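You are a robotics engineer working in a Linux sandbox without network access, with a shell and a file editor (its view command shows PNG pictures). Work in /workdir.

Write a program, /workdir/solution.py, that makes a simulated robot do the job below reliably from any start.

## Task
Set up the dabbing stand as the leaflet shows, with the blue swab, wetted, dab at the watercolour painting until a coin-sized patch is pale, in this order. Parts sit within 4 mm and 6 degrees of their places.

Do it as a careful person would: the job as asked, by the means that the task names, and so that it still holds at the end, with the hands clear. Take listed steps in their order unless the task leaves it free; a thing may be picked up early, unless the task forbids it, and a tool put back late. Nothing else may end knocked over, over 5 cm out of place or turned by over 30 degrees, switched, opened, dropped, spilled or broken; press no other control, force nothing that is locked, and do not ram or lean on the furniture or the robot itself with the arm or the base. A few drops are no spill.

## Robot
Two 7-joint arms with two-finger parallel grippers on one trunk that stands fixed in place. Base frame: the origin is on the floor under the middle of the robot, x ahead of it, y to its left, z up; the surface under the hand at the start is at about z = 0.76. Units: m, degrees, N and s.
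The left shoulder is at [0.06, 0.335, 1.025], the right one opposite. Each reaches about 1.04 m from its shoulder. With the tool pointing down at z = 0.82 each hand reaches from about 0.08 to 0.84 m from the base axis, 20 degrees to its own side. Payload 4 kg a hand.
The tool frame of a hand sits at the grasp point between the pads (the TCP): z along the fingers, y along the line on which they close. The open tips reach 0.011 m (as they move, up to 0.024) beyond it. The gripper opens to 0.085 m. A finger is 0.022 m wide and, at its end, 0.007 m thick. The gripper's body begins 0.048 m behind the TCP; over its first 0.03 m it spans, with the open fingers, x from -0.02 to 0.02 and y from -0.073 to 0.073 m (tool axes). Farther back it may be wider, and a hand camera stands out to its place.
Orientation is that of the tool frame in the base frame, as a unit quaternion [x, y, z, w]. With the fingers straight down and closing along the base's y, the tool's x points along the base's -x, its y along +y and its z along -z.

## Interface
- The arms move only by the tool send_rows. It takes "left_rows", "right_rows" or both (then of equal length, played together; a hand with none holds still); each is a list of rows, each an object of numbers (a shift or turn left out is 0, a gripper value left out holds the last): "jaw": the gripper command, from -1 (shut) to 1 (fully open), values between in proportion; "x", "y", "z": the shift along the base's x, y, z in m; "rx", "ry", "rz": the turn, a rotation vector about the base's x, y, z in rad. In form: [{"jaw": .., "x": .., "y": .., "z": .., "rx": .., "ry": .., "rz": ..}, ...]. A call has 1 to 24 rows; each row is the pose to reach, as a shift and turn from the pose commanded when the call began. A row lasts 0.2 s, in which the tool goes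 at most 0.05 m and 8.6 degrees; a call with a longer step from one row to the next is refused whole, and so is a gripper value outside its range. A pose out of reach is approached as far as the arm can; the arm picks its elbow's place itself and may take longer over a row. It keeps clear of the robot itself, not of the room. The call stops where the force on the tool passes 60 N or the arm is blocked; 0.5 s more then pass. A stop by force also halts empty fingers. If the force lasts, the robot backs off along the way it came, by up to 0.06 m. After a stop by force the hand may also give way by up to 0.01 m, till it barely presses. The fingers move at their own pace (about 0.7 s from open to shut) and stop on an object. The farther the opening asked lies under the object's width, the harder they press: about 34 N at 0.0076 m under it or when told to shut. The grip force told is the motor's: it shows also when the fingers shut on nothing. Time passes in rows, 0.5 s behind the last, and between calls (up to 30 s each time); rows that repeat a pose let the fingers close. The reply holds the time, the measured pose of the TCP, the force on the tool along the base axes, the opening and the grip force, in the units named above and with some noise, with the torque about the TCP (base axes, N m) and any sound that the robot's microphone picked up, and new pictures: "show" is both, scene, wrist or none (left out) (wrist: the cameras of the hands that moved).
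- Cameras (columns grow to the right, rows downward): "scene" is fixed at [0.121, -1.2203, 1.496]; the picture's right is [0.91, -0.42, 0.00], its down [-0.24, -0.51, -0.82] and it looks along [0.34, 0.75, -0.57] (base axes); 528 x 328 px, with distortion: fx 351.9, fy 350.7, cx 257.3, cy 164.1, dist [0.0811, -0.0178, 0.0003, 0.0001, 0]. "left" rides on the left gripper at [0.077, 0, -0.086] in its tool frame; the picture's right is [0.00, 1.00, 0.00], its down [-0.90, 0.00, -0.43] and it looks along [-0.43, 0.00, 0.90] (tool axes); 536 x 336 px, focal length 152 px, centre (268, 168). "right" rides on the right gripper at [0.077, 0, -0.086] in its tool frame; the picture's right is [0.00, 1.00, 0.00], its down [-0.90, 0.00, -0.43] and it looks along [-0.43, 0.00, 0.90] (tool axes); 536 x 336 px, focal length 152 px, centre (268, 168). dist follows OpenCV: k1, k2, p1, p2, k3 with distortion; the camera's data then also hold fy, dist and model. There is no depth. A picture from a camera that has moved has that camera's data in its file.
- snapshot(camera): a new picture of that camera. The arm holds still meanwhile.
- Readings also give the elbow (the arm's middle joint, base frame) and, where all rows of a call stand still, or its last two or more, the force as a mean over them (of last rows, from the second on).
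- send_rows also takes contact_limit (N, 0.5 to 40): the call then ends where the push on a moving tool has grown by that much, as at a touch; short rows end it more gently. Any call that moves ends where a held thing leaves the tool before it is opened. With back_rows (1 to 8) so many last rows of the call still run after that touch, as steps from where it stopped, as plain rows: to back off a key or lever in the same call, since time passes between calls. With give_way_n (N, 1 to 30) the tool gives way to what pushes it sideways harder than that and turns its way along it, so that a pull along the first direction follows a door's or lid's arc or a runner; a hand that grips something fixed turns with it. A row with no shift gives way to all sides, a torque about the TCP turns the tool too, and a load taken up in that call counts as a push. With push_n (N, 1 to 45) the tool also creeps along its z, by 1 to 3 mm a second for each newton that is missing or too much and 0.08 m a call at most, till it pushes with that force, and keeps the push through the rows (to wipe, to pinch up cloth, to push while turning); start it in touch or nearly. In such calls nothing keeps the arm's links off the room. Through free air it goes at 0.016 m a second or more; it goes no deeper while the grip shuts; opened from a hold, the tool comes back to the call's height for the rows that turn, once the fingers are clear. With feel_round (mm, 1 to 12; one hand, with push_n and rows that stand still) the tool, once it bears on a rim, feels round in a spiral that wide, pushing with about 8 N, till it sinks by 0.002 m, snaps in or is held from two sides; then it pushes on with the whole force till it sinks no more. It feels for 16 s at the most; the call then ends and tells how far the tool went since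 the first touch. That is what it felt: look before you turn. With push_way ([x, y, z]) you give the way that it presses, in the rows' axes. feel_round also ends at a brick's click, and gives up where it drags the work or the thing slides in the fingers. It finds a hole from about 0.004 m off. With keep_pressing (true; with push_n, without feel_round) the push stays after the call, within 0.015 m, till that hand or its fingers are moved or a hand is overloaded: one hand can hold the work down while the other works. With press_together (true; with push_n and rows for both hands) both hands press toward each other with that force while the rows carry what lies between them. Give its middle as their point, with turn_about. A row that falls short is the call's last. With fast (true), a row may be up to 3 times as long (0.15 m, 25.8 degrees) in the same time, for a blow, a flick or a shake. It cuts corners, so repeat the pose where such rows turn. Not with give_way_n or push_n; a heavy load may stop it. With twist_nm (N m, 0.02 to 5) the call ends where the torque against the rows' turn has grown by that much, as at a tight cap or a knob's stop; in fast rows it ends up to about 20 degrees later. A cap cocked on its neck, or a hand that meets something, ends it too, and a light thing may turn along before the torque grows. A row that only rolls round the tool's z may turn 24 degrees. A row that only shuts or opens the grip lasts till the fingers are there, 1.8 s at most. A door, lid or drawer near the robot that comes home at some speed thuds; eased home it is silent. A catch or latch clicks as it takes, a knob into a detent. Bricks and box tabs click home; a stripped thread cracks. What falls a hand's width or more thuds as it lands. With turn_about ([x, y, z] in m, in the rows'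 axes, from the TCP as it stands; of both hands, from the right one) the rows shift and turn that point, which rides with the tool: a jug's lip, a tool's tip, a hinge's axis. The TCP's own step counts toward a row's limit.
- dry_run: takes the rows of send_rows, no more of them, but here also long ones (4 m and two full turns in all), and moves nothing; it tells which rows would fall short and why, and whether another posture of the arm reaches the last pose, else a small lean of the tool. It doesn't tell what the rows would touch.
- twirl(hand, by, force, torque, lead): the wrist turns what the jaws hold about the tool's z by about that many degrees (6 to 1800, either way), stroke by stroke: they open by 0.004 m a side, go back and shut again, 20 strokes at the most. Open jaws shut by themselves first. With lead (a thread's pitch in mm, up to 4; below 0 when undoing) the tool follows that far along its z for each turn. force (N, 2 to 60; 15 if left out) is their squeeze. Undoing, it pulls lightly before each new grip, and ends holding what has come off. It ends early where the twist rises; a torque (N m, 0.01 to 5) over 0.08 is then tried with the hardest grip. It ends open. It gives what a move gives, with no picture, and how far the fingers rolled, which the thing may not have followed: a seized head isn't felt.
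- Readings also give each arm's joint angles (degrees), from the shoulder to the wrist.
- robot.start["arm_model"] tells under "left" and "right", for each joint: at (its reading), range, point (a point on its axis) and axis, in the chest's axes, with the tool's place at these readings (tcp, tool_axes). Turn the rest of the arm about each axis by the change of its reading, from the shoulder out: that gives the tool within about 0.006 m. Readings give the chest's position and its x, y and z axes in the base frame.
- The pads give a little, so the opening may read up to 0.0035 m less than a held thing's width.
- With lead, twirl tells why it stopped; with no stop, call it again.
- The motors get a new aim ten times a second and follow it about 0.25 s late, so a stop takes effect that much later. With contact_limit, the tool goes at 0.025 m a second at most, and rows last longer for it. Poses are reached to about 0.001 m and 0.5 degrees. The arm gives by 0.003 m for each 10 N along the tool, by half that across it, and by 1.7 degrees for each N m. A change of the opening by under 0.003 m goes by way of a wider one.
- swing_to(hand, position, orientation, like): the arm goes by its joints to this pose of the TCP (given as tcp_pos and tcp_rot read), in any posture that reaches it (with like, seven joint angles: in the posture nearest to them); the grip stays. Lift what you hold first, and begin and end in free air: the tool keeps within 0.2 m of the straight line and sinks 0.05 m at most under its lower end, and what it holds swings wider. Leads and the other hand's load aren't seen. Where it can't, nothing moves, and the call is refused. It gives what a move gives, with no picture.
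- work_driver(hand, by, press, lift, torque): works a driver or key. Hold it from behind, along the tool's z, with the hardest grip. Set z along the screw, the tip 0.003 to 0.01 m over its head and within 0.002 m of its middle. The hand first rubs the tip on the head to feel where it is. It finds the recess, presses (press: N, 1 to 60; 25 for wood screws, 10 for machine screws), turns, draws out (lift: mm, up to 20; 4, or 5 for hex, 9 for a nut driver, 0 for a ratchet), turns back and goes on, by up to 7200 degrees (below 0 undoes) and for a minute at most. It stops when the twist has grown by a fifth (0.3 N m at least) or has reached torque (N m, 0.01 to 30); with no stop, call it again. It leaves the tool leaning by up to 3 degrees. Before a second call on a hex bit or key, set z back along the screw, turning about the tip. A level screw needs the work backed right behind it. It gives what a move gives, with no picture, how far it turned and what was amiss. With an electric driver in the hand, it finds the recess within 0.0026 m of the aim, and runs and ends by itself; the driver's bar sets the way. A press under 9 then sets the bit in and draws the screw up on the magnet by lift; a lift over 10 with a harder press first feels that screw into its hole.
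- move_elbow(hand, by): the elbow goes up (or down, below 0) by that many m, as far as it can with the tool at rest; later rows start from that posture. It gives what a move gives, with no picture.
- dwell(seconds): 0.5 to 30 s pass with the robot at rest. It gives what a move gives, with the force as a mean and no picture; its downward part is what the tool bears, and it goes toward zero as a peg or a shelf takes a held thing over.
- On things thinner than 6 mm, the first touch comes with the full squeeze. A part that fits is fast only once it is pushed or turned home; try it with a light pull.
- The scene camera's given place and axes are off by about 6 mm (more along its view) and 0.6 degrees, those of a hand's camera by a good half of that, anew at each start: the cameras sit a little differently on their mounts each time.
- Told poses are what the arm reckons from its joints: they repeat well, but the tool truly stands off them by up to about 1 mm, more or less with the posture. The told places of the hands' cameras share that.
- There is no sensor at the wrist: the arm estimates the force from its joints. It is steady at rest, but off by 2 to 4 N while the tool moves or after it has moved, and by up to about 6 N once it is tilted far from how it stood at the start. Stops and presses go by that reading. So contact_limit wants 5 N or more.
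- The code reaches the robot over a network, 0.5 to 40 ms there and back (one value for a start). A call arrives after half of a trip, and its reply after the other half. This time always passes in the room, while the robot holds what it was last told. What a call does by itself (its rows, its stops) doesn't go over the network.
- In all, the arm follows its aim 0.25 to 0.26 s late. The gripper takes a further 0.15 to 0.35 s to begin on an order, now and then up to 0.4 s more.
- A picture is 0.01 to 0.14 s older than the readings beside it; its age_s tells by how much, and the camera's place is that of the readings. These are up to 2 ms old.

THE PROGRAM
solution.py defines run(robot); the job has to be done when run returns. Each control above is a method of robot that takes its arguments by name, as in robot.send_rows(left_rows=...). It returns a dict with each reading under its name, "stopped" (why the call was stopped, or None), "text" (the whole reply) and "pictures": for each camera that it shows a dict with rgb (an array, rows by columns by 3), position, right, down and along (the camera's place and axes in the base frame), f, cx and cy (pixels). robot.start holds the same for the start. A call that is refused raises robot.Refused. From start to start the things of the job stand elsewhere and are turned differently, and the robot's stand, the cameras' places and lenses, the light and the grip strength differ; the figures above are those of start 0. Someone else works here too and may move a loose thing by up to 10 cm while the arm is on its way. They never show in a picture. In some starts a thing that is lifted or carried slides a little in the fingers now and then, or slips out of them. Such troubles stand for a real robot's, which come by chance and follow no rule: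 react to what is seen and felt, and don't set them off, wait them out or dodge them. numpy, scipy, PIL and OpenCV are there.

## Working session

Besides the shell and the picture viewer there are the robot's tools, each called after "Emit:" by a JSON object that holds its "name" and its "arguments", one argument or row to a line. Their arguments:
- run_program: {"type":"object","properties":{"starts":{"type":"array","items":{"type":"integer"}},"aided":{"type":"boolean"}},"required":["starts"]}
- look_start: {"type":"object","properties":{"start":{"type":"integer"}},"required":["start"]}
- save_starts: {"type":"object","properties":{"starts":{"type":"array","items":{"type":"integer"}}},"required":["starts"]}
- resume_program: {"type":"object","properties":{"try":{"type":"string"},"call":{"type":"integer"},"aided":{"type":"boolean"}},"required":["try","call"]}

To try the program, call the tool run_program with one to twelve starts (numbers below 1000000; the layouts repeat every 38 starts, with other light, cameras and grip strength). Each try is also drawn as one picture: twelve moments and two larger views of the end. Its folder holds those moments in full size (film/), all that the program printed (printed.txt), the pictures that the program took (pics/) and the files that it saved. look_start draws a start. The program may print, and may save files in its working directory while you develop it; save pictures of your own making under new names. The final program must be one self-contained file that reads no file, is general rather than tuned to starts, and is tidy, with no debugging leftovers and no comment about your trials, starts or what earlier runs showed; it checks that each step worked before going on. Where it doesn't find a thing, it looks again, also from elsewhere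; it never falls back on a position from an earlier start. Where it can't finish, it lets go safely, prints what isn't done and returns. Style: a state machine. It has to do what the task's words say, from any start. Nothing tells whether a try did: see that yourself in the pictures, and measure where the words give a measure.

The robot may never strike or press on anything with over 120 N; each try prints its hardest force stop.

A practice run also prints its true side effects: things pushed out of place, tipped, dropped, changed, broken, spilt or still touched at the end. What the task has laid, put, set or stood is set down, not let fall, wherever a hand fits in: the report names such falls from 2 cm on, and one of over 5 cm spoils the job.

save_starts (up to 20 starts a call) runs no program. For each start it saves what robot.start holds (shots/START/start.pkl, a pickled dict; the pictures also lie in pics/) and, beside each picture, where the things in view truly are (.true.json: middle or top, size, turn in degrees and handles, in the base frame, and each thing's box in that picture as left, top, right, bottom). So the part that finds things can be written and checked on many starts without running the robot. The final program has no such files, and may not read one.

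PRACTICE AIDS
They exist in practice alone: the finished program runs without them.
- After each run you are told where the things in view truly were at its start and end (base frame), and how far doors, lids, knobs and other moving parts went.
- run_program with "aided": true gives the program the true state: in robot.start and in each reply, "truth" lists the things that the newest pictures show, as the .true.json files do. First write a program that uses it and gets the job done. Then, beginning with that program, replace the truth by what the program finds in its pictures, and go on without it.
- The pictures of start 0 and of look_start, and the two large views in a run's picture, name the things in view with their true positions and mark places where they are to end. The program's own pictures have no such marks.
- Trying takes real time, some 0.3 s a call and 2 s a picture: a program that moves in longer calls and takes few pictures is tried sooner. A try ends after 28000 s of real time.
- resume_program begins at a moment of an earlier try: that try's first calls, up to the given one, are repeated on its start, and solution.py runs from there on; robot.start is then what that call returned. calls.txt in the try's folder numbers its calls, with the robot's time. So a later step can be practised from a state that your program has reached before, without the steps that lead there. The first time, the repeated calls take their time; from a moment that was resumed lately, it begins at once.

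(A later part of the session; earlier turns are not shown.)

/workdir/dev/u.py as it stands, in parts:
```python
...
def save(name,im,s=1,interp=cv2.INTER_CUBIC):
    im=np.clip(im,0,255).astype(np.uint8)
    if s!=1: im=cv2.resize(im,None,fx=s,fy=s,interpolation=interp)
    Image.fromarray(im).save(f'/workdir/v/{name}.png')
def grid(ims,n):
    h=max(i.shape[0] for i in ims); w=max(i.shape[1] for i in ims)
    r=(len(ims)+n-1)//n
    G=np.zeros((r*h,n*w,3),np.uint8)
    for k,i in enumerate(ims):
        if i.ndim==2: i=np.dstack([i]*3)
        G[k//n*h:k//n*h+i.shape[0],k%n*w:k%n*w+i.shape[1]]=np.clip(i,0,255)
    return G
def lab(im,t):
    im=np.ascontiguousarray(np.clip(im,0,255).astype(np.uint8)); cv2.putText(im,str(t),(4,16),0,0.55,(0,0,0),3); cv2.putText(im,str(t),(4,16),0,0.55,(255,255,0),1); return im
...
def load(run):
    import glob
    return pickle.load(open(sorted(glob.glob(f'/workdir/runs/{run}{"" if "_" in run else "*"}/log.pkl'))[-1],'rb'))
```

```bash
cd /workdir/dev; cat motion.py; cat tail.py; cat x3.py
```

```text
# ---------------------------------------------------------------- moving

WRIST = 0.31            # from the TCP back to the wrist
FREE_HEIGHT = 0.95      # from here up, the hand passes over everything in the work area
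HOME_POSTURE = [-35, 32, -85, 90, 32, 90, 130]      # elbow out, every joint far from its ends


def pointing(yaw, tilt=0.0):
    """Tool axes with the fingers down, turned by yaw, and their tips swung forward by tilt."""
    return about_z(yaw) @ turn([0, -math.radians(tilt), 0]) @ np.diag([-1.0, 1.0, -1.0])


@dataclass(frozen=True)
class Stance:
    """A pose of the tool. The yaw is not wrapped, so that it tells which way round the wrist goes."""
    place: np.ndarray
    yaw: float
    tilt: float = 0.0

    @property
    def axes(self):
        return pointing(self.yaw, self.tilt)

    @property
    def wrist(self):
        return self.place - WRIST * self.axes[:, 2]

    def shifted(self, by):
        return Stance(self.place + by, self.yaw, self.tilt)

    def at(self, z):
        return Stance(at_height(self.place, z), self.yaw, self.tilt)

    def backed(self, by):
        return self.shifted(-by * self.axes[:, 2])


def way(start, goals, step=0.048, turn_step=7.0):
    """Stances a row apart on straight lines through the goals, with soft starts and stops."""
    stances = []
    for goal in goals:
        origin = np.r_[start.place, start.yaw, start.tilt]
        change = np.r_[goal.place, goal.yaw, goal.tilt] - origin
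        length = max(np.linalg.norm(change[:3]) / step, np.linalg.norm(change[3:]) / turn_step)
        speeds = np.ones(1) if length < 0.25 else np.r_[0.25, 0.7, np.ones(math.ceil(max(length - 1.9, 0))), 0.7, 0.25]
        for values in origin + np.cumsum(speeds / speeds.sum())[:, None] * change:
            stances.append(Stance(values[:3], values[3], values[4]))
        start = goal
    return stances


class Arm:
    def __init__(self, robot, hand):
        self.robot, self.hand = robot, hand
        self.side = 1 if hand == "left" else -1
        self.shoulder = np.array([0.06, 0.335 * self.side, 1.025])
        self.home = Stance(np.array([0.40, 0.22 * self.side, 1.10]), 0.0)
        self.parked = Stance(np.array([0.33, 0.58 * self.side, 1.02]), 70.0 * self.side)
        self.mount = np.zeros(6)
        self.read(robot.start)
        self.adopt(0.0)

    def read(self, reply):
        self.reply = reply
        self.tcp = np.array(reply[self.hand + "_tcp_pos"], float)
        self.tool = Rotation.from_quat(reply[self.hand + "_tcp_rot"]).as_matrix()
        self.opening = reply[self.hand + "_grip_width"]

    def adopt(self, rough_yaw):
        """Takes the measured pose for the commanded one."""
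        yaw = rough_yaw + wrapped(math.degrees(math.atan2(-self.tool[0, 1], self.tool[1, 1])) - rough_yaw, 360)
        tilt = math.degrees(math.atan2(self.tool[:, 2] @ heading(yaw), -self.tool[2, 2]))
        self.aim, self.aim_axes = Stance(self.tcp.copy(), yaw, tilt), self.tool.copy()

    @property
    def lag(self):
        """By how much the tool stays behind its aim."""
        return self.aim.place - self.tcp

    def view(self):
        """The picture that came with the last move, else a new one."""
        if self.hand not in self.reply["pictures"]:
            self.reply = {**self.reply, "pictures": self.robot.snapshot(camera=self.hand)["pictures"]}
        return View(self.reply, self.hand, self.mount)

    def yaw_at(self, place, twist):
        """The yaw that points away from the shoulder, turned by twist the way the wrist has room."""
        return math.degrees(math.atan2(place[1] - self.shoulder[1], place[0] - self.shoulder[0])) + self.side * twist

    def twist_of(self, stance):
        return self.side * (stance.yaw - self.yaw_at(stance.place, 0))

    def stretch(self, stance):
        return float(np.linalg.norm(stance.wrist - self.shoulder))

    def within_reach(self, stance):
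        """The stance, drawn in toward the shoulder if it lies too far out."""
        out = stance.wrist - self.shoulder
        share = math.sqrt(max(0.71 ** 2 - out[2] ** 2, 0.0)) / math.hypot(*out[:2])
        return stance.shifted(at_height(out, 0) * min(share - 1, 0))

    def rows(self, stances, opening=None):
        rows = []
        for stance in stances:
            rotation = Rotation.from_matrix(stance.axes @ self.aim_axes.T).as_rotvec()
            values = map(float, np.r_[stance.place - self.aim.place, rotation])
            rows.append(dict(zip(("x", "y", "z", "rx", "ry", "rz"), values)))
            if opening is not None:
                rows[-1]["jaw"] = float(np.clip(opening / 0.0425 - 1, -1, 1))
        return {self.hand + "_rows": rows}

    def can_pass(self, goals):
        stances, start = [], self.aim
        for goal in goals:
            stances += [Stance((start.place + goal.place) / 2, (start.yaw + goal.yaw) / 2,
                               (start.tilt + goal.tilt) / 2), goal]
            start = goal
        try:
            return "every row is in reach" in self.robot.dry_run(**self.rows(stances))["text"]
        except self.robot.Refused:
            return False

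    def follow(self, stances, opening=None, look=False, **feel):
        """Plays the stances. A call that feels its way tells whether it got through; any other has to."""
        for first in range(0, len(stances), 24):
            batch, goal = stances[first:first + 24], stances[first:first + 24][-1]
            show = "wrist" if look and first + 24 >= len(stances) else "none"
            self.read(self.robot.send_rows(**self.rows(batch, opening), show=show, **feel))
            askew = Rotation.from_matrix(self.tool @ goal.axes.T).magnitude() > math.radians(3)
            if self.reply["stopped"] or askew or np.linalg.norm(self.tcp - goal.place) > 0.004 or "push_n" in feel:
                self.adopt((self.aim.yaw + goal.yaw) / 2)
                if feel:
                    return False
                raise Setback(self.reply["stopped"] or f"the {self.hand} hand fell short")
            self.aim, self.aim_axes = goal, goal.axes
        return True

    def go(self, *goals, step=0.048, **options):
        return self.follow(way(self.aim, goals, step), **options)

    def look(self, *goals, step=0.048, **options):
        stances = way(self.aim, goals, step)
        self.follow(stances + [stances[-1] if stances else self.aim], look=True, **options)
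        return self.view()

    def grip(self, opening, look=False):
        self.follow([self.aim] * 3, opening, look, contact_limit=40)

    def risen(self):
        return self.within_reach(self.aim.at(max(self.aim.place[2], FREE_HEIGHT)))

    def withdraw(self, goal):
        """Up and to the goal, as far as the present posture allows."""
        for stance in (self.aim.at(max(self.aim.place[2], TABLE + 0.13)), self.risen(), goal):
            try:
                if np.linalg.norm(stance.place - self.aim.place) > 0.002 or stance is goal:
                    self.go(stance)
            except Setback as trouble:
                print(f"On the way out: {trouble}")

    def go_home(self):
        """Ends in the home posture, whichever way the joints were wound."""
        self.withdraw(self.home)
        self.read(self.robot.swing_to(hand=self.hand, position=self.home.place.tolist(), like=HOME_POSTURE,
                                      orientation=Rotation.from_matrix(self.home.axes).as_quat().tolist()))
        if np.linalg.norm(self.tcp - self.home.place) > 0.004:
            self.adopt(0.0)
            raise Setback(f"the {self.hand} hand did not get home")
        self.aim, self.aim_axes = self.home, self.home.axes




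# ======== dev only
import pickle, sys, inspect
STOP_AT=None
class Rec:
    def __init__(s,r):
        s.r=r; s.start=r.start; s.Refused=r.Refused; s.log=[]; s.tag='start'; s.calls=[]; s.note('start',{},r.start)
    def note(s,n,k,o):
        f=[x.function for x in inspect.stack(0)[2:12] if x.function not in('run','<lambda>','follow','<module>','_run')]
        tag='/'.join(f[::-1][-4:])
        s.calls.append((n,tag,{a:b for a,b in k.items() if not a.endswith('rows')},{a:b for a,b in o.items() if a not in('pictures','truth','text')},o['text'][:260] if o.get('stopped') or n=='dry_run' or 'push_n' in k else ''))
        if o.get('pictures'): s.log.append((tag,{a:b for a,b in o.items() if a!='text'},len(s.calls)-1))
        return o
    def __getattr__(s,n):
        f=getattr(s.r,n)
        return lambda **k: s.note(n,k,f(**k))
FITS=[]
_fit=fit
def fit(views,thing,*a,**k):
    r=_fit(views,thing,*a,**k); FITS.append((len(REC.calls)-1,sys._getframe(1).f_code.co_name,thing.name,len(views),r.pose.copy(),r.match,r.visible)); return r
def run(robot):
    global REC
    REC=r=Rec(robot); j=Job(r)
    if STOP_AT=='short':
        j.rounds=j.rounds[:2]; j.rounds[0]=j.rounds[0][:4]; j.rounds[1]=j.rounds[1][:4]; j.pale=True
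    elif STOP_AT: setattr(j,STOP_AT,j.finish)
    try: j.run()
    finally: pickle.dump({'log':r.log,'calls':r.calls,'fits':FITS,'mount':{a.hand:a.mount for a in(j.left,j.right)},'patch':j.patch},open('rec.pkl','wb'))

def run(robot):
    global REC
    REC=r=Rec(robot); j=Job(r)
    def T(n):
        for _,o,_ in r.log[::-1]:
            for t in o.get('truth') or []:
                if t['name']==n: return t
    def sw(tag):
        j.arm.look(contact_limit=40); t=T('blue swab'); print(tag,len(r.calls),j.arm.hand[0],t['centre'],t['tilt'],'w',j.arm.opening,j.load and j.load.offset.round(4))
    rng=np.random.default_rng(int(abs(robot.start['left_tcp_pos'][0])*1e4))
    def settle():
        for n in range(9):
            j.seated=list(SEATS); j.stand_checked=True; st=j.decide(); j.seated=[]
            if st.__name__=='wet_swab': return True
            try: st(); sw('  '+st.__name__)
            except (Setback,robot.Refused) as e: print('  !',st.__name__,len(r.calls),e); j.setbacks['x']+=1
            if j.setbacks['x']>=3: return False
    try:
        j.get_ready(); j.calibrate(); j.calibrate(); j.choose_patch(); j.take_swab()
        H=np.array(T('stone swab holder')['centre']); P=np.array(T('watercolour painting')['centre'])
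        spots=[H+[-0.09,-0.02,0],P+[0,0.04,0],(H+P)/2+[-0.04,0,0],P+[-0.11,0.05,0]]
        for k in rng.permutation(4)[:2]:
            a=j.left; j.carry_swab(spots[k],0.8); a.go(a.within_reach(Stance(a.aim.place,a.aim.yaw+rng.uniform(0,60),rng.uniform(15,25))))
            a.grip(0.03); j.decide(); sw(f'dropped {k}'); j.setbacks.clear()
            if not settle(): break
    finally: pickle.dump({'log':r.log,'calls':r.calls,'fits':FITS,'mount':{a.hand:a.mount for a in(j.left,j.right)},'patch':j.patch},open('rec.pkl','wb'))
```

```bash
cd /workdir/dev; cat vis.py
```

```text
"""Sets up the dabbing stand, then dabs a coin-sized patch of the painting pale with the wet blue swab."""
import copy
import itertools
import math
from collections import Counter
from dataclasses import dataclass
from typing import Callable

import cv2
import numpy as np
from scipy.optimize import least_squares
from scipy.spatial.transform import Rotation

UP = np.array([0.0, 0.0, 1.0])
TABLE = 0.76


class Setback(Exception):
    """A step did not work out; the job decides anew what to do."""


# ---------------------------------------------------------------- geometry

def turn(vector):
    return Rotation.from_rotvec(vector).as_matrix()


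def about_z(degrees):
    cos, sin = math.cos(math.radians(degrees)), math.sin(math.radians(degrees))
    return np.array([[cos, -sin, 0.0], [sin, cos, 0.0], [0.0, 0.0, 1.0]])


def heading(degrees):
    return about_z(degrees)[:, 0]


def at_height(place, z):
    return np.array([place[0], place[1], z])


def apart(one, other):
    return math.hypot(one[0] - other[0], one[1] - other[1])


def wrapped(angle, period):
    return (angle + period / 2) % period - period / 2


def unit(vectors):
    return vectors / np.linalg.norm(vectors, axis=-1, keepdims=True)


def ramp(value, low, high):
    return np.clip((value - low) / (high - low), 0, 1)


def box_corners(xs, ys, zs):
    return np.array([(x, y, z) for x in xs for y in ys for z in zs])


def square(reach, cell):
    """A level grid of points round the origin, with x down its rows and y along them."""
    steps = np.arange(-round(reach / cell), round(reach / cell) + 1) * cell
    return np.stack(np.meshgrid(steps, steps, [0.0], indexing="ij"), -1)[:, :, 0]


def circle(radius, count, middle=(0, 0)):
    """Points of a level outline, each with its outward normal."""
    normals = np.array([heading(360 * k / count) for k in range(count)])
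    return np.hstack([normals * radius + [*middle, 0], normals])


def rectangle(length, width, gap, middle=(0, 0)):
    points = []
    for quarter in range(4):
        normal, along = heading(90 * quarter), heading(90 * quarter + 90)
        out, side = (width / 2, length / 2) if quarter % 2 else (length / 2, width / 2)
        for share in np.linspace(-1, 1, round(2 * side / gap)):
            points.append(np.r_[normal * out + along * share * (side - 0.003) + [*middle, 0], normal])
    return np.array(points)


def hole(outline):
    return outline * [1, 1, 1, -1, -1, -1]


def tip_reach(opening):
    """How far the fingertips reach beyond the TCP."""
    return 0.024 - 0.013 * (max(opening, 0.0) / 0.085) ** 2.5


# ---------------------------------------------------------------- what the things look like

def tints(rgb):
    """Red and blue against green, as log ratios."""
    logs = np.log(np.maximum(rgb, 0) + 0.02)
    return logs[..., 0] - logs[..., 1], logs[..., 2] - logs[..., 1]


def saturation(rgb):
    return 1 - rgb.min(-1) / np.maximum(rgb.max(-1), 0.02)


def pink(rgb):
    warm, cool = tints(rgb)
    return ramp(warm, 0.1, 0.28) * ramp(warm, 0.7, 0.55) * ramp(cool, -0.05, 0.05) * ramp(rgb[..., 0], 0.3, 0.55)


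def black(rgb):
    return ramp(rgb.max(-1), 0.32, 0.12)


def yellow(rgb):
    warm, cool = tints(rgb)
    return ramp(warm, 0.55, 0.3) * ramp(cool, -0.2, -0.5) * ramp(rgb[..., 1], 0.15, 0.4)


def blue(rgb):
    warm, cool = tints(rgb)
    return ramp(cool - warm, 0.1, 0.6) * ramp(rgb[..., 2], 0.1, 0.35)


def stone(rgb):
    return ramp(abs(tints(rgb)[0]), 0.45, 0.2) * np.minimum(rgb[..., 1] + 0.1, 1)


def painted(rgb):
    return ramp(saturation(rgb), 0.2, 0.4) * ramp(rgb.max(-1), 0.6, 0.75)


def mix(*shares):
    return lambda rgb: rgb @ np.float32(shares)


def bright_pink(rgb):
    return np.maximum(mix(1, -1.8, 1)(rgb), 0) * rgb[..., 2]


def stick_blue(rgb):
    return mix(-0.7, -0.7, 1)(rgb)


def dim_light(rgb):
    """Brightness that levels off early, so that only the edges of black count."""
    return 0.3 * np.tanh(rgb.mean(-1) / 0.25)


@dataclass(frozen=True, eq=False)
class Thing:
    """A thing, known by its top face. Its pose is that face's middle and turn: x, y, z, degrees."""
    name: str
    size: tuple
    colour: Callable            # from 0 to 1: how much a pixel looks like the thing
    least_score: float
    tone: Callable = None       # a measure of a pixel that falls along the outline's normals
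    outline: np.ndarray = None
    shape: str = "box"          # as its colour shows from above: box, disc or ring
    grip_depth: float = 0.0
    plain: bool = False         # its sides look like its top, so that only the silhouette shows

    @property
    def height(self):
        return self.size[2]

    @property
    def is_round(self):
        return self.shape != "box"

    def bulk(self, pose):
        """Points whose hull holds the thing."""
        if self.is_round:
            rim = circle(self.size[0] / 2, 12)[:, :3]
            points = np.vstack([rim, rim - UP * self.height])
        else:
            points = box_corners((-0.5, 0.5), (-0.5, 0.5), (-1, 0)) * self.size
        return pose[:3] + points @ about_z(pose[3]).T

    def beyond(self, local):
        """How far these points of the thing's own frame lie outside it, seen from above."""
        if self.is_round:
            return np.linalg.norm(local[..., :2], axis=-1) - self.size[0] / 2
        return np.maximum(abs(local[..., 0]) - self.size[0] / 2, abs(local[..., 1]) - self.size[1] / 2)

    def stencils(self, cell, yaw):
        """Where the thing's colour shows, then the halves of its surround, where it should not."""
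        local = square(math.hypot(*self.size[:2]) / 2 + 0.02, cell) @ about_z(yaw)
        beyond = self.beyond(local)
        inside, around = beyond < -0.002, (beyond > 0.003) & (beyond < 0.015)
        if self.shape == "ring":
            inside, around = abs(beyond + 0.002) < 0.002, (around & (beyond < 0.009)) | (beyond < -0.009)
        halves = [around & (side * local[..., axis] > 0) for axis in (0, 1) for side in (-1, 1)]
        return np.float32([inside, *halves])


BLOCK = Thing("pink block", (0.060, 0.036, 0.028), pink, 0.45, bright_pink,
              rectangle(0.060, 0.036, 0.003), "box", 0.015)
POT = Thing("black pot", (0.034, 0.034, 0.040), black, 0.33, dim_light,
            hole(circle(0.014, 40)), "disc", 0.023)
YELLOW_CUP = Thing("yellow cup", (0.052, 0.052, 0.044), yellow, 0.3, mix(0.5, 0.6, -0.5),
                   hole(circle(0.023, 56)), "ring", 0.027)
BLUE_CUP = Thing("blue cup", (0.052, 0.052, 0.044), blue, 0.22, mix(-0.3, 0, 1),
                 hole(circle(0.023, 56)), "ring", 0.027)

# The leaflet's steps in their order, each with the part's recess in the stand's frame.
SEATS = {BLOCK: (0.0, 0.027), POT: (0.0, -0.028), YELLOW_CUP: (-0.085, 0.0), BLUE_CUP: (0.085, 0.0)}
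SEAT_DEPTH = 0.012

STAND = Thing("stand", (0.244, 0.112, 0.024), stone, 0.35, mix(0, 0.5, 0.5), np.vstack([
    rectangle(0.244, 0.112, 0.005),
    hole(rectangle(0.062, 0.038, 0.005, SEATS[BLOCK])),
    hole(circle(0.018, 22, SEATS[POT])),
    hole(circle(0.027, 32, SEATS[YELLOW_CUP])),
    hole(circle(0.027, 32, SEATS[BLUE_CUP]))]))
HOLDER = Thing("swab holder", (0.044, 0.044, 0.024), stone, 0.25, mix(-0.3, 0.5, 0.5), rectangle(0.044, 0.044, 0.003),
               plain=True)
SWAB = Thing("swab", (0.005, 0.005, 0.074), blue, 0.3)
PAINTING = Thing("painting", (0.171, 0.122, 0.001), painted, 0.5)

STICK, STICK_LENGTH = 0.0026, 0.044     # of the swab's blue stick, between its cotton ends
HOLE_DEPTH = 0.018      # of the swab holder
SWAB_PIVOT = 0.0065     # a swab leans in that hole about the point this far over its foot


# ---------------------------------------------------------------- seeing

class View:
    """A hand camera's picture. The mount holds that camera's shift and turn from its told place."""

    def __init__(self, reply, hand, mount):
        picture = reply["pictures"][hand]
        self.told_place = np.array(picture["position"], float)
        self.told_axes = np.array([picture[axis] for axis in ("right", "down", "along")], float).T
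        self.focal = picture["f"]
        self.middle = np.array([picture["cx"], picture["cy"]], float) - 0.5
        self.set_mount(mount)
        rgb = np.asarray(picture["rgb"], np.float32)
        self.free = np.ones(rgb.shape[:2], np.uint8)
        tool = Rotation.from_quat(reply[hand + "_tcp_rot"]).as_matrix()
        for piece in self.gripper_pieces(reply[hand + "_grip_width"]):
            self.hide(reply[hand + "_tcp_pos"] + piece @ tool.T, 1)
        self.rgb = rgb / np.clip(np.percentile(rgb[self.free > 0].max(-1), 92), 140, 255)

    @staticmethod
    def gripper_pieces(opening):
        half, tip = opening / 2, tip_reach(opening)
        yield box_corners((-0.03, 0.018), (-0.04, 0.04), (-0.075, -0.052))
        for side in (-1, 1):
            yield box_corners((-0.011, 0.011), (side * half, side * (half + 0.008)), (tip - 0.04, tip))
            yield np.vstack([
                box_corners((-0.014, 0.014), (side * (half + 0.005), side * (half + 0.014)), (tip - 0.022,)),
                box_corners((-0.02, 0.02), (side * (half + 0.005), side * (half + 0.03)), (tip - 0.045,)),
                box_corners((-0.02, 0.02), (side * 0.012, side * (0.05 + half / 2)), (-0.075,))])

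    def set_mount(self, mount):
        self.place = self.told_place + self.told_axes @ mount[:3]
        self.axes = self.told_axes @ turn(mount[3:])

    def project(self, points):
        local = (points - self.place) @ self.axes
        return self.middle + self.focal * local[..., :2] / np.maximum(local[..., 2:], 0.005)

    def behind(self, points, z):
        """Where the lines of sight to these points pass that height."""
        rays = points - self.place
        return self.place + rays * (z - self.place[2]) / rays[..., 2:]

    def hide(self, points, margin):
        hull = cv2.convexHull(np.clip(self.project(points), -4000, 4000).round().astype(np.int32))
        cv2.fillConvexPoly(self.free, hull, 0)
        cv2.polylines(self.free, [hull], True, 0, 2 * margin + 1)

    def without(self, bulks):
        """The same view, less what these bodies cover."""
        view = copy.copy(self)
        view.free = self.free.copy()
        for points in bulks:
            view.hide(points, 2)
        return view

    @staticmethod
    def sample(image, pixels, how=cv2.INTER_LINEAR):
        pixels = pixels.astype(np.float32)
        return cv2.remap(image, pixels[..., 0], pixels[..., 1], how, borderValue=0)

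    def colours(self, places):
        """The colours at a grid of places, and which of them are in sight."""
        pixels = self.project(places)
        return self.sample(self.rgb, pixels), self.sample(self.free, pixels, cv2.INTER_NEAREST) > 0


def search(view, thing, near, reach, foot=TABLE):
    """Up to three rough poses where the thing's colour and shape show, each after its score, best first."""
    cell, yaw_step = (0.006, 6) if thing.size[0] > 0.1 else (0.002, 15)
    places = at_height(near, foot + thing.height) + square(reach + thing.size[0], cell)
    rgb, seen = view.colours(places)
    seen = seen.astype(np.float32)
    colour = thing.colour(rgb).astype(np.float32) * seen
    yaws = [0] if thing.is_round else range(0, 90 if thing.size[0] == thing.size[1] else 180, yaw_step)
    scores = []
    for yaw in yaws:
        means, in_sight = [], True
        for stencil, needed in zip(thing.stencils(cell, yaw), (0.7, 0.3, 0.3, 0.3, 0.3)):
            weight = cv2.filter2D(seen, -1, stencil, borderType=cv2.BORDER_CONSTANT)
            means.append(cv2.filter2D(colour, -1, stencil, borderType=cv2.BORDER_CONSTANT) / np.maximum(weight, 1))
            in_sight = in_sight & (weight > needed * stencil.sum())
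        scores.append((means[0] - np.max(means[1:], 0)) * in_sight)
    best = np.max(scores, 0) * (np.linalg.norm(places[..., :2] - near[:2], axis=-1) <= reach)
    found = []
    while len(found) < 3 and best.max() > thing.least_score:
        peak = np.unravel_index(best.argmax(), best.shape)
        found.append((float(best[peak]), np.r_[places[peak], yaws[int(np.argmax([s[peak] for s in scores]))]]))
        best = best * (np.linalg.norm(places - places[peak], axis=-1) > thing.size[0])
    return found


def placed(points, pose):
    return points @ about_z(pose[3]).T + pose[:3]


def edges(view, thing, pose, reach):
    """The outline's points, the edges next to them, their normals, and whether they are sharp and in sight."""
    points, outward = thing.outline[:, :3], thing.outline[:, 3:]
    if thing.plain:
        facing = (((view.place - pose[:3]) @ about_z(pose[3]) - points) * outward).sum(1) > 0
        points = points - np.outer(facing, thing.height * UP)
    pixels = view.project(placed(points, pose))
    tangents = view.project(placed(points + 1e-4 * np.cross(UP, outward), pose)) - pixels
    normals = tangents[:, ::-1] * [-1, 1] / np.maximum(np.linalg.norm(tangents, axis=1, keepdims=True), 1e-9)
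    steps = np.arange(-reach - 0.75, reach + 0.76, 0.25)
    probes = pixels[:, None] + steps[None, :, None] * normals[:, None]
    tone = view.sample(thing.tone(view.rgb), probes, cv2.INTER_CUBIC)
    clear = view.sample(view.free, probes, cv2.INTER_NEAREST) > 0
    fall = (tone[:, :-4] - tone[:, 4:]) * (clear[:, :-4] & clear[:, 4:])
    peak, each = fall[:, 1:-1].argmax(1) + 1, np.arange(len(pixels))
    before, top, after = fall[each, peak - 1], fall[each, peak], fall[each, peak + 1]
    shift = steps[peak + 2] + 0.125 * (before - after) / np.minimum(before - 2 * top + after, -1e-6)
    visible = clear[:, abs(steps) <= 1.5].all(1)
    sharp = visible & (top > 0.02) & (top >= before) & (top >= after)
    return points, pixels + shift[:, None] * normals, normals, sharp, visible


@dataclass
class Fit:
    pose: np.ndarray
    mount: np.ndarray
    match: float        # the share of the outline in sight that lies on an edge, in the worst view
    visible: float

    @property
    def good(self):
        return self.match > 0.6 and self.visible > 0.2

    @property
    def merit(self):
        return self.match * self.good


def fit(views, thing, pose, leeway, reaches=(6, 3, 1.5), mount=None):
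    """Lays the thing's outline on the edges in the views.

    leeway: how far the pose may be off across, in height and in turn. reaches: how many pixels away
    edges are sought, round by round. Given a mount, it fits that too.
    """
    across, height, yaw = leeway
    start = np.r_[pose, 0.0, np.zeros(6) if mount is None else mount]
    spread = np.r_[across, across, height, 0 if thing.is_round else yaw, 0.5,
                   np.repeat([0.008, 0.015], 3) * (mount is not None)]
    free, guess = spread > 0, np.zeros(np.count_nonzero(spread))

    def unpack(unknowns):
        """The pose, the pixels by which blur shifts the edges, and the mount."""
        values = start.copy()
        values[free] += unknowns * spread[free]
        for each in views if mount is not None else ():
            each.set_mount(values[5:])
        return values

    def misses(unknowns):
        values = unpack(unknowns)
        return [(((each.project(placed(points, values)) - pixels) * normals).sum(1) + values[4])[sharp]
                for each, (points, pixels, normals, sharp, _) in zip(views, found)]

    for reach in reaches:
        found = [edges(view, thing, unpack(guess), reach) for view in views]
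        guess = least_squares(lambda unknowns: np.concatenate([*misses(unknowns), 0.4 * unknowns]), guess,
                              loss="cauchy", f_scale=max(0.3, reach / 5), max_nfev=25).x
    result = unpack(guess)
    found = [edges(view, thing, result, 3) for view in views]
    in_sight = [each[-1] for each in found]
    match = min(np.sum(abs(miss) < 0.9) / max(seen.sum(), 1) for miss, seen in zip(misses(guess), in_sight))
    return Fit(result[:4], result[5:], float(match), float(min(seen.mean() for seen in in_sight)))


def rim_pattern(view, thing, pose):
    """How the tone changes across the thing's outline, as a vector of length 1."""
    steps = np.arange(-0.0045, 0.0046, 0.0005)[:, None]
    rgb, seen = view.colours(placed(thing.outline[:, None, :3] + steps * thing.outline[:, None, 3:], pose))
    tone = thing.tone(rgb)
    change = np.tanh((tone[:, 2:] - tone[:, :-2]) / 0.1) * (seen[:, 2:] & seen[:, :-2])
    return change.ravel() / max(np.linalg.norm(change), 1e-6)


def swab_shows(view, middles, axes):
    """For each swab with such a middle and axis: how well a thin blue line shows there, with two light ends."""
    steps = np.arange(-0.033, 0.0331, 0.002)
    points, on_stick = middles[:, None] + steps[:, None] * axes[:, None], abs(steps) < STICK_LENGTH / 2
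    pixels = view.project(points)
    along = pixels[:, -1:] - pixels[:, :1]
    length = np.maximum(np.linalg.norm(along, axis=-1, keepdims=True), 1e-6)
    gap = np.maximum(0.004 * view.focal / np.linalg.norm(points - view.place, axis=-1, keepdims=True), 2.5)
    across = gap * along[..., ::-1] * [-1, 1] / length
    rgb, seen = view.colours(points)
    beside = np.maximum(*(stick_blue(view.sample(view.rgb, pixels + side * across)) for side in (-1, 1)))
    line = np.tanh((stick_blue(rgb) - beside) / 0.25) * ramp(rgb[..., 2] - rgb[..., 0], -0.05, 0.08) * seen
    ends = np.minimum(*(ramp(rgb[:, side * steps > 0.024].min(-1), 0.15, 0.4).mean(1) for side in (-1, 1)))
    stick, beyond = line[:, on_stick], np.maximum(line[:, ~on_stick], 0)
    return ((stick.mean(1) - beyond.mean(1)) * ends - 0.5 * stick.std(1)) * ramp(length.ravel(), 8, 26)


def likeliest_swab(views, middles, axes):
    """The score, middle and axis of the best of these swabs."""
    middles, axes = (each.reshape(-1, 3) for each in np.broadcast_arrays(middles, unit(axes)))
    scores = np.mean([swab_shows(view, middles, axes) for view in views], 0)
    best = scores.argmax()
    return float(scores[best]), middles[best], axes[best]


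def standing_swab(views, floor):
    """The foot and axis of the swab that stands or leans in the hole with this floor; None if none shows."""
    axes = unit(UP + square(0.26, 0.0125))
    score, middle, axis = likeliest_swab(views, floor + SWAB_PIVOT * UP + (SWAB.height / 2 - SWAB_PIVOT) * axes, axes)
    return (middle - SWAB.height / 2 * axis, axis) if score > 0.14 else None


def sight_swab(view, near, reach):
    """The score, middle and axis of what looks most like a swab that lies, leans or stands round that place."""
    places = at_height(near, TABLE) + square(reach, 0.0015)
    rgb, seen = view.colours(places)
    thin = cv2.morphologyEx(stick_blue(rgb), cv2.MORPH_TOPHAT, np.ones((7, 7))) * seen * (rgb[..., 2] > rgb[..., 0])
    places = places.reshape(-1, 3)[np.argsort(-thin.ravel())[:1200]]
    found = []
    for pitch, yaws in ((0, range(0, 180, 5)), (30, range(0, 360, 8)), (60, range(0, 360, 15)), (90, (0,))):
        rise = math.sin(math.radians(pitch))
        middles = view.behind(places, TABLE + 0.003 + rise * SWAB.height / 2)
        found += [likeliest_swab([view], middles, math.sqrt(1 - rise ** 2) * heading(yaw) + rise * UP) for yaw in yaws]
    return max(found, key=lambda each: each[0])


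def locate_swab(views, middle, axis):
    """The score, middle and axis in space of the swab that seems to lie so in the first view."""
    heights = TABLE + np.arange(0, 0.09, 0.001)[:, None]
    one, other = (views[0].behind(middle + side * STICK_LENGTH / 2 * axis, heights) for side in (-1, 1))
    return refine_swab(views, *likeliest_swab(views, (one[:, None] + other) / 2, other - one[:, None])[1:])


def refine_swab(views, middle, axis):
    """The score, middle and axis of the best of many swabs scattered ever more closely round this one."""
    chance = np.random.default_rng(0)
    for spread in (0.002, 0.001, 0.0005, 0.0003):
        shifts, bends = spread * chance.normal(size=(2, 1500, 3))
        score, middle, axis = likeliest_swab(views, middle + shifts, axis + 40 * bends)
    return score, middle, axis


def pigment(view, places):
    """How strong the paint is at these places, against the white of the paper."""
    rgb, seen = view.colours(places)
    white = rgb.min(-1) >= np.percentile(rgb.min(-1)[seen], 93)
    return cv2.GaussianBlur(saturation(rgb / rgb[white & seen].mean(0)) * seen, (0, 0), 1)
```

```bash
cd /workdir/dev; cat r.py; cat ds.py; ls ../runs | tail -30; for s in ../runs/021_start*; do echo $s; cat $s/printed.txt; done
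```

```text
import sys, pickle, glob, numpy as np
from u import *
from scipy.spatial.transform import Rotation
np.set_printoptions(precision=4,suppress=True,linewidth=200)
def rec(run): return pickle.load(open(glob.glob(f'/workdir/runs/{run}/rec.pkl')[0],'rb'))
SH={'block':'pink blotting block','pot':'black swab pot','yellow':'yellow rinse cup','blue':'blue water cup','stand':'stone dabbing stand','swab':'blue swab','holder':'stone swab holder'}
NM={'pink block':'block','black pot':'pot','yellow cup':'yellow','blue cup':'blue','stand':'stand','swab holder':'holder'}
def tr(o,n):
    for t in o.get('truth') or []:
        if t['name']==SH.get(n,n): return t
def dump(run,a=0,b=10**9,hand=None):
    R=rec(run); pics={c:o for t,o,c in R['log']}; prev=None
    for i,(n,tag,k,o,txt) in enumerate(R['calls']):
        h=hand
        if h is None:
            h='right'
            if prev is not None and 'left_tcp_pos' in o:
                dl=np.linalg.norm(np.subtract(o['left_tcp_pos'],prev['left_tcp_pos']))+abs(o['left_grip_width']-prev['left_grip_width']); dr=np.linalg.norm(np.subtract(o['right_tcp_pos'],prev['right_tcp_pos']))+abs(o['right_grip_width']-prev['right_grip_width'])
                h=('left' if dl>dr else 'right') if max(dl,dr)>0.0004 else last
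            last=h
        if 'left_tcp_pos' in o: prev=o
        if not a<=i<=b: continue
        if n=='dry_run': print(i,'dry',tag,txt[:110].replace('\n',' ')); continue
        M=Rotation.from_quat(o[h+'_tcp_rot']).as_matrix()
        print(i,f"{o['clock']:.0f}s",'/'.join(x for x in tag.split('/') if x[0]!='_')[-36:],h[0],np.array(o[h+'_tcp_pos']),f"y{np.degrees(np.arctan2(-M[0,1],M[1,1])):.0f} t{np.degrees(np.arccos(min(1,-M[2,2]))):.1f} w{o[h+'_grip_width']:.4f}",'F',np.array(o[h+'_contact_force']).round(0),{a:b for a,b in k.items() if a not in('show','position','orientation','like','hand')} or '',(o['stopped'] or '')[15:150],'')
        for c,fn,name,nv,pose,m,v in R['fits']:
            if c==i:
                t=tr(pics[c],NM[name]) if c in pics else None
                e=''
                if t and 'foot_top_z' in t: e=f"err {(pose[:3]-np.r_[t['centre'][:2],t['foot_top_z'][1]])*1000} {(pose[3]-t.get('yaw',0)+90)%180-90:.1f}"
                print('      fit',fn,name,nv,pose[:3],f'{pose[3]:.1f} m{m:.2f} v{v:.2f}',e)
def find(run,word):
    return [i for i,c in enumerate(rec(run)['calls']) if word in c[1] or word in (c[3].get('stopped') or '')]
def track(run,n,a=0,b=10**9):
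    for t,o,c in rec(run)['log']:
        T=tr(o,n)
        if a<=c<=b and T:
            h=list(o['pictures'])[-1]; print(c,t[-30:],n,T['centre'],'tilt',T.get('tilt'),'yaw',T.get('yaw'),T.get('foot_top_z'),'rel',(np.array(T['centre'])-o[h+'_tcp_pos']).round(4),f"w{o[h+'_grip_width']:.4f}")
def show(run,cs,box=(0,336,0,536),s=1,n=3,name='a'):
    ims=[]
    for t,o,c in rec(run)['log']:
        if c in cs:
            h=list(o['pictures'])[-1]; ims.append(lab(cv2.resize(np.asarray(o['pictures'][h]['rgb'])[box[0]:box[1],box[2]:box[3]],None,fx=s,fy=s,interpolation=cv2.INTER_CUBIC),c))
    save(name,grid(ims,n))
if __name__=='__main__':
    with np.printoptions(precision=4): dump(sys.argv[1],*map(int,sys.argv[2:4]))
import sys; sys.path.insert(0,'/workdir/dev')
from r import *
import importlib.util
def mod(files=('vis.py','motion.py','job.py')):
    import types
    m=types.ModuleType('sol'); sys.modules['sol']=m
    exec(compile(''.join(open('/workdir/dev/'+f).read() for f in files),'sol','exec'),m.__dict__); return m
def runs(pat='01[6-9]'): return sorted(p.split('/')[-2] for p in glob.glob(f'/workdir/runs/{pat}*/rec.pkl'))
def tpose(t): return np.r_[t['centre'][:2],t['foot_top_z'][1],t.get('yaw',0)]
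def crop(V,P,half=40,s=4):
    u,v=V.project(np.array([P[:3]]))[0]; im=V.rgb*255
    M=np.float32([[s,0,-s*(u-half)],[0,s,-s*(v-half)]])
    return cv2.warpAffine(im,M,(2*half*s,2*half*s),flags=cv2.INTER_CUBIC)
016_start2
016_start3
016_start5
016_start9
017_start2
017_start3
017_start4
017_start6
018_start3
018_start41
018_start5
018_start8
019_start10
019_start11
019_start12
019_start13
019_start15
019_start16
019_start3
019_start7
020_start12
020_start13
020_start16
020_start4
020_start6
020_start7
021_start12
021_start13
021_start4
021_start7
../runs/021_start12
The swab has left the fingers.
dropped 0 55 l [0.691, 0.35, 0.762] 90 w 0.03 None
  recover_swab 89 r [0.408, -0.22, 1.076] 144 w 0.0026 [ 0.0193  0.     -0.053 ]
  stand_swab 107 r [0.824, -0.059, 0.764] 88 w 0.0201 None
  recover_swab 134 l [0.41, 0.22, 1.075] 11 w 0.0023 [ 0.0227  0.     -0.0541]
  stand_swab 158 l [0.786, -0.066, 0.795] 25 w 0.0201 None
  ! recover_swab 179 the swab lies where no hand can take it
  ! recover_swab 192 the swab lies where no hand can take it
  ! recover_swab 211 the swab lies where no hand can take it
../runs/021_start13
The swab has left the fingers.
dropped 0 55 l [0.695, 0.349, 0.762] 90 w 0.03 None
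  recover_swab 84 l [0.407, 0.22, 1.075] 145 w 0.0027 [ 0.0202 -0.     -0.0524]
  stand_swab 106 l [0.795, -0.098, 0.765] 90 w 0.02 None
  ! recover_swab 114 the swab lies where no hand can take it
  ! recover_swab 128 the swab lies where no hand can take it
  ! recover_swab 145 the fingers didn't close on the swab's stick
../runs/021_start4
The swab has left the fingers.
dropped 0 55 l [0.666, 0.379, 0.762] 90 w 0.03 None
  recover_swab 88 r [0.407, -0.22, 1.076] 143 w 0.0028 [ 0.0184 -0.     -0.0524]
  stand_swab 105 r [0.801, 0.041, 0.776] 109 w 0.02 None
  recover_swab 128 l [0.406, 0.22, 1.075] 126 w 0.0028 [ 0.0162 -0.     -0.0554]
  stand_swab 149 l [0.811, -0.025, 0.781] 120 w 0.02 None
  ! recover_swab 157 the swab lies where no hand can take it
  ! recover_swab 164 the swab lies where no hand can take it
  ! recover_swab 171 the swab lies where no hand can take it
../runs/021_start7
The swab has left the fingers.
dropped 0 55 l [0.702, 0.22, 0.762] 90 w 0.03 None
  recover_swab 78 l [0.408, 0.22, 1.076] 143 w 0.0027 [ 0.0191 -0.     -0.0529]
  stand_swab 95 l [0.787, -0.21, 0.765] 88 w 0.02 None
  recover_swab 119 l [0.407, 0.22, 1.075] 40 w 0.0027 [ 0.0187 -0.     -0.054 ]
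  stand_swab 134 l [0.765, -0.182, 0.8] 8 w 0.02 None
  recover_swab 156 r [0.401, -0.22, 1.081] 36 w 0.0027 [ 0.0117  0.     -0.0527]
  stand_swab 172 r [0.725, -0.152, 0.765] 92 w 0.02 None
  recover_swab 195 l [0.407, 0.22, 1.074] 37 w 0.0027 [ 0.019   0.     -0.0528]
  stand_swab 206 l [0.751, -0.178, 0.797] 0 w 0.02 None
  ! recover_swab 230 the swab is nowhere to be seen
```

```bash
cd /workdir; ls shots | head -50; python3 -c "
import json
t=json.load(open('shots/3/pics/000_scene.true.json'))
print(json.dumps(t)[:3500])"
```

```text
0
1
10
11
114
12
13
14
15
152
16
17
18
19
190
2
20
21
22
228
23
24
25
26
27
28
29
3
30
31
32
33
34
35
36
37
38
4
5
6
7
76
8
9
{"time_s": 0.0, "things": [{"name": "stone dabbing stand", "centre": [0.38, -0.044, 0.772], "size": [0.244, 0.112, 0.024], "yaw": -178.0, "tilt": 0, "foot_top_z": [0.76, 0.784], "box": [179, 134, 246, 170]}, {"name": "pink blotting block", "centre": [0.425, -0.161, 0.774], "size": [0.06, 0.036, 0.028], "yaw": 99.0, "tilt": 0, "foot_top_z": [0.76, 0.788], "box": [229, 155, 245, 170]}, {"name": "yellow rinse cup", "centre": [0.381, -0.333, 0.788], "size": [0.052, 0.052, 0.044], "yaw": -33.0, "tilt": 0, "foot_top_z": [0.766, 0.81], "box": [241, 179, 256, 199]}, {"name": "blue water cup", "centre": [0.381, 0.141, 0.788], "size": [0.052, 0.052, 0.044], "yaw": -131.0, "tilt": 0, "foot_top_z": [0.766, 0.81], "box": [189, 119, 202, 134]}, {"name": "black swab pot", "centre": [0.268, -0.188, 0.78], "size": [0.034, 0.034, 0.04], "yaw": 44.0, "tilt": 0, "foot_top_z": [0.76, 0.8], "box": [195, 170, 206, 185]}, {"name": "blue swab", "centre": [0.711, 0.333, 0.803], "size": [0.005, 0.005, 0.074], "yaw": -104.0, "tilt": 0, "foot_top_z": [0.766, 0.84]}, {"name": "watercolour painting", "centre": [0.679, -0.172, 0.761], "corners":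 [[0.78, -0.32, 0.76], [0.78, -0.024, 0.76], [0.577, -0.024, 0.76], [0.577, -0.32, 0.76]], "top_z": 0.763, "own_corners": [[0.577, -0.024, 0.76], [0.577, -0.32, 0.76], [0.78, -0.32, 0.76], [0.78, -0.024, 0.76]], "lies_open": 1.0, "box": [254, 126, 315, 158]}, {"name": "folded paper towel", "centre": [0.593, -0.288, 0.763], "corners": [[0.692, -0.309, 0.772], [0.635, -0.226, 0.764], [0.51, -0.273, 0.763], [0.588, -0.383, 0.761]], "top_z": 0.772, "own_corners": [[0.517, -0.341, 0.761], [0.588, -0.383, 0.761], [0.586, -0.382, 0.761], [0.516, -0.34, 0.761]], "lies_open": 0.35, "box": [271, 157, 305, 184]}, {"name": "yellow cup board", "centre": [0.347, -0.311, 0.765], "size": [0.11, 0.19, 0.01], "yaw": -94.0, "tilt": 0, "foot_top_z": [0.76, 0.77], "box": [204, 176, 268, 214]}, {"name": "bottom strip of masking tape", "centre": [0.577, -0.106, 0.76], "corners": [[0.589, -0.195, 0.761], [0.588, -0.016, 0.76], [0.565, -0.016, 0.76], [0.565, -0.196, 0.76]], "top_z": 0.762, "own_corners": [[0.565, -0.016, 0.76], [0.565, -0.196, 0.76], [0.589, -0.195, 0.761], [0.588, -0.016, 0.76]], "lies_open": 1.0}, {"name": "pencil sketch of a flower", "centre": [0.655, -0.316, 0.76], "corners": [[0.819, -0.229, 0.76], [0.528, -0.186, 0.76], [0.495, -0.398, 0.76], [0.78, -0.447, 0.76]], "top_z": 0.762, "own_corners": [[0.528, -0.186, 0.76], [0.495, -0.398, 0.76], [0.78, -0.447, 0.76], [0.819, -0.229, 0.76]], "lies_open": 1.0, "box": [263, 149, 312, 195]}, {"name": "blue cup board", "centre": [0.433, 0.15, 0.765], "size": [0.11, 0.19, 0.01], "yaw": -103.0, "tilt": 0, "foot_top_z": [0.76, 0.77], "box": [183, 117, 230, 137]}, {"name": "used cotton swab", "centre": [0.649, -0.061, 0.765], "size": [0.074, 0.005, 0.005], "yaw": -62.0, "tilt": 1, "foot_top_z": [0.762, 0.768]}, {"name": "mister's pump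 head", "centre": [0.846, -0.304, 0.872], "moves": "slides", "axis": [0.0, 0.0, -1.0], "now": -0.0, "shut_open": [0.0, 0.005]}, {"name": "faceted jar of clean water", "centre": [0.842, -0.187, 0.81], "size": [0.094, 0.092, 0.1], "yaw": -78.0, "tilt": 0, "foot_top_z": [0.76, 0.86], "box": [315, 114, 339, 140]}, {"name": "small water mister", "centre": [0.846, -0.304, 0.81], "size": [0.032, 0.032, 0.101], "yaw": -90.0, "tilt": 0, "foot_top_z": [0.76, 0.861], "box": [343, 131, 352, 147]}]}
```

```bash
cd /workdir; cat > dev/t25.py <<'E'
import json,glob,numpy as np,cv2,sys
sys.path.insert(0,'/workdir/dev')
from u import *
from collections import Counter
S=500
def px(p): return (int((0.75-p[1])*S/1.5*1.5/1.0*0.66),int((1.0-p[0])*S*0.66))
ims=[];names=Counter()
for s in range(0,24):
    things={}
    for f in glob.glob(f'/workdir/shots/{s}/pics/*.true.json'):
        for t in json.load(open(f))['things']: things[t['name']]=t
    im=np.full((290,420,3),255,np.uint8)
    for n,t in things.items():
        names[n]+=1
        if 'corners' in t: pts=np.array(t['corners'])[:,:2]; col=(0,160,0)
        elif 'size' in t:
            a=np.radians(t.get('yaw',0)); R=np.array([[np.cos(a),-np.sin(a)],[np.sin(a),np.cos(a)]])
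            pts=np.array([[-1,-1],[1,-1],[1,1],[-1,1]])*np.array(t['size'][:2])/2@R.T+t['centre'][:2]
            col=(255,0,0) if n in('pink blotting block','black swab pot','yellow rinse cup','blue water cup') else (0,0,255) if 'stone' in n else (0,0,0)
        else: continue
        cv2.polylines(im,[np.int32([px(p) for p in pts])],True,col,1)
    for x in (0.3,0.5,0.7): cv2.line(im,px((x,0.75)),px((x,0.72)),(0,0,0))
    cv2.line(im,px((0.14,0)),px((0.2,0)),(0,0,0))
    ims.append(lab(im,s))
save('a',grid(ims,4)); print(names)
E
python3 dev/t25.py
```

```text
Counter({'stone dabbing stand': 24, 'pink blotting block': 24, 'yellow rinse cup': 24, 'blue water cup': 24, 'black swab pot': 24, 'watercolour painting': 24, 'blue cup board': 24, 'folded paper towel': 24, 'yellow cup board': 23, 'bottom strip of masking tape': 21, 'pencil sketch of a flower': 20, 'paint box lid': 20, 'blue swab': 16, 'stone swab holder': 15, 'used cotton swab': 13, 'round brush no. 6': 9, 'painting rag': 9, 'left strip of masking tape': 7, 'watercolour paint box': 7, 'right strip of masking tape': 4, "mister's pump head": 1, 'faceted jar of clean water': 1, 'small water mister': 1})
```

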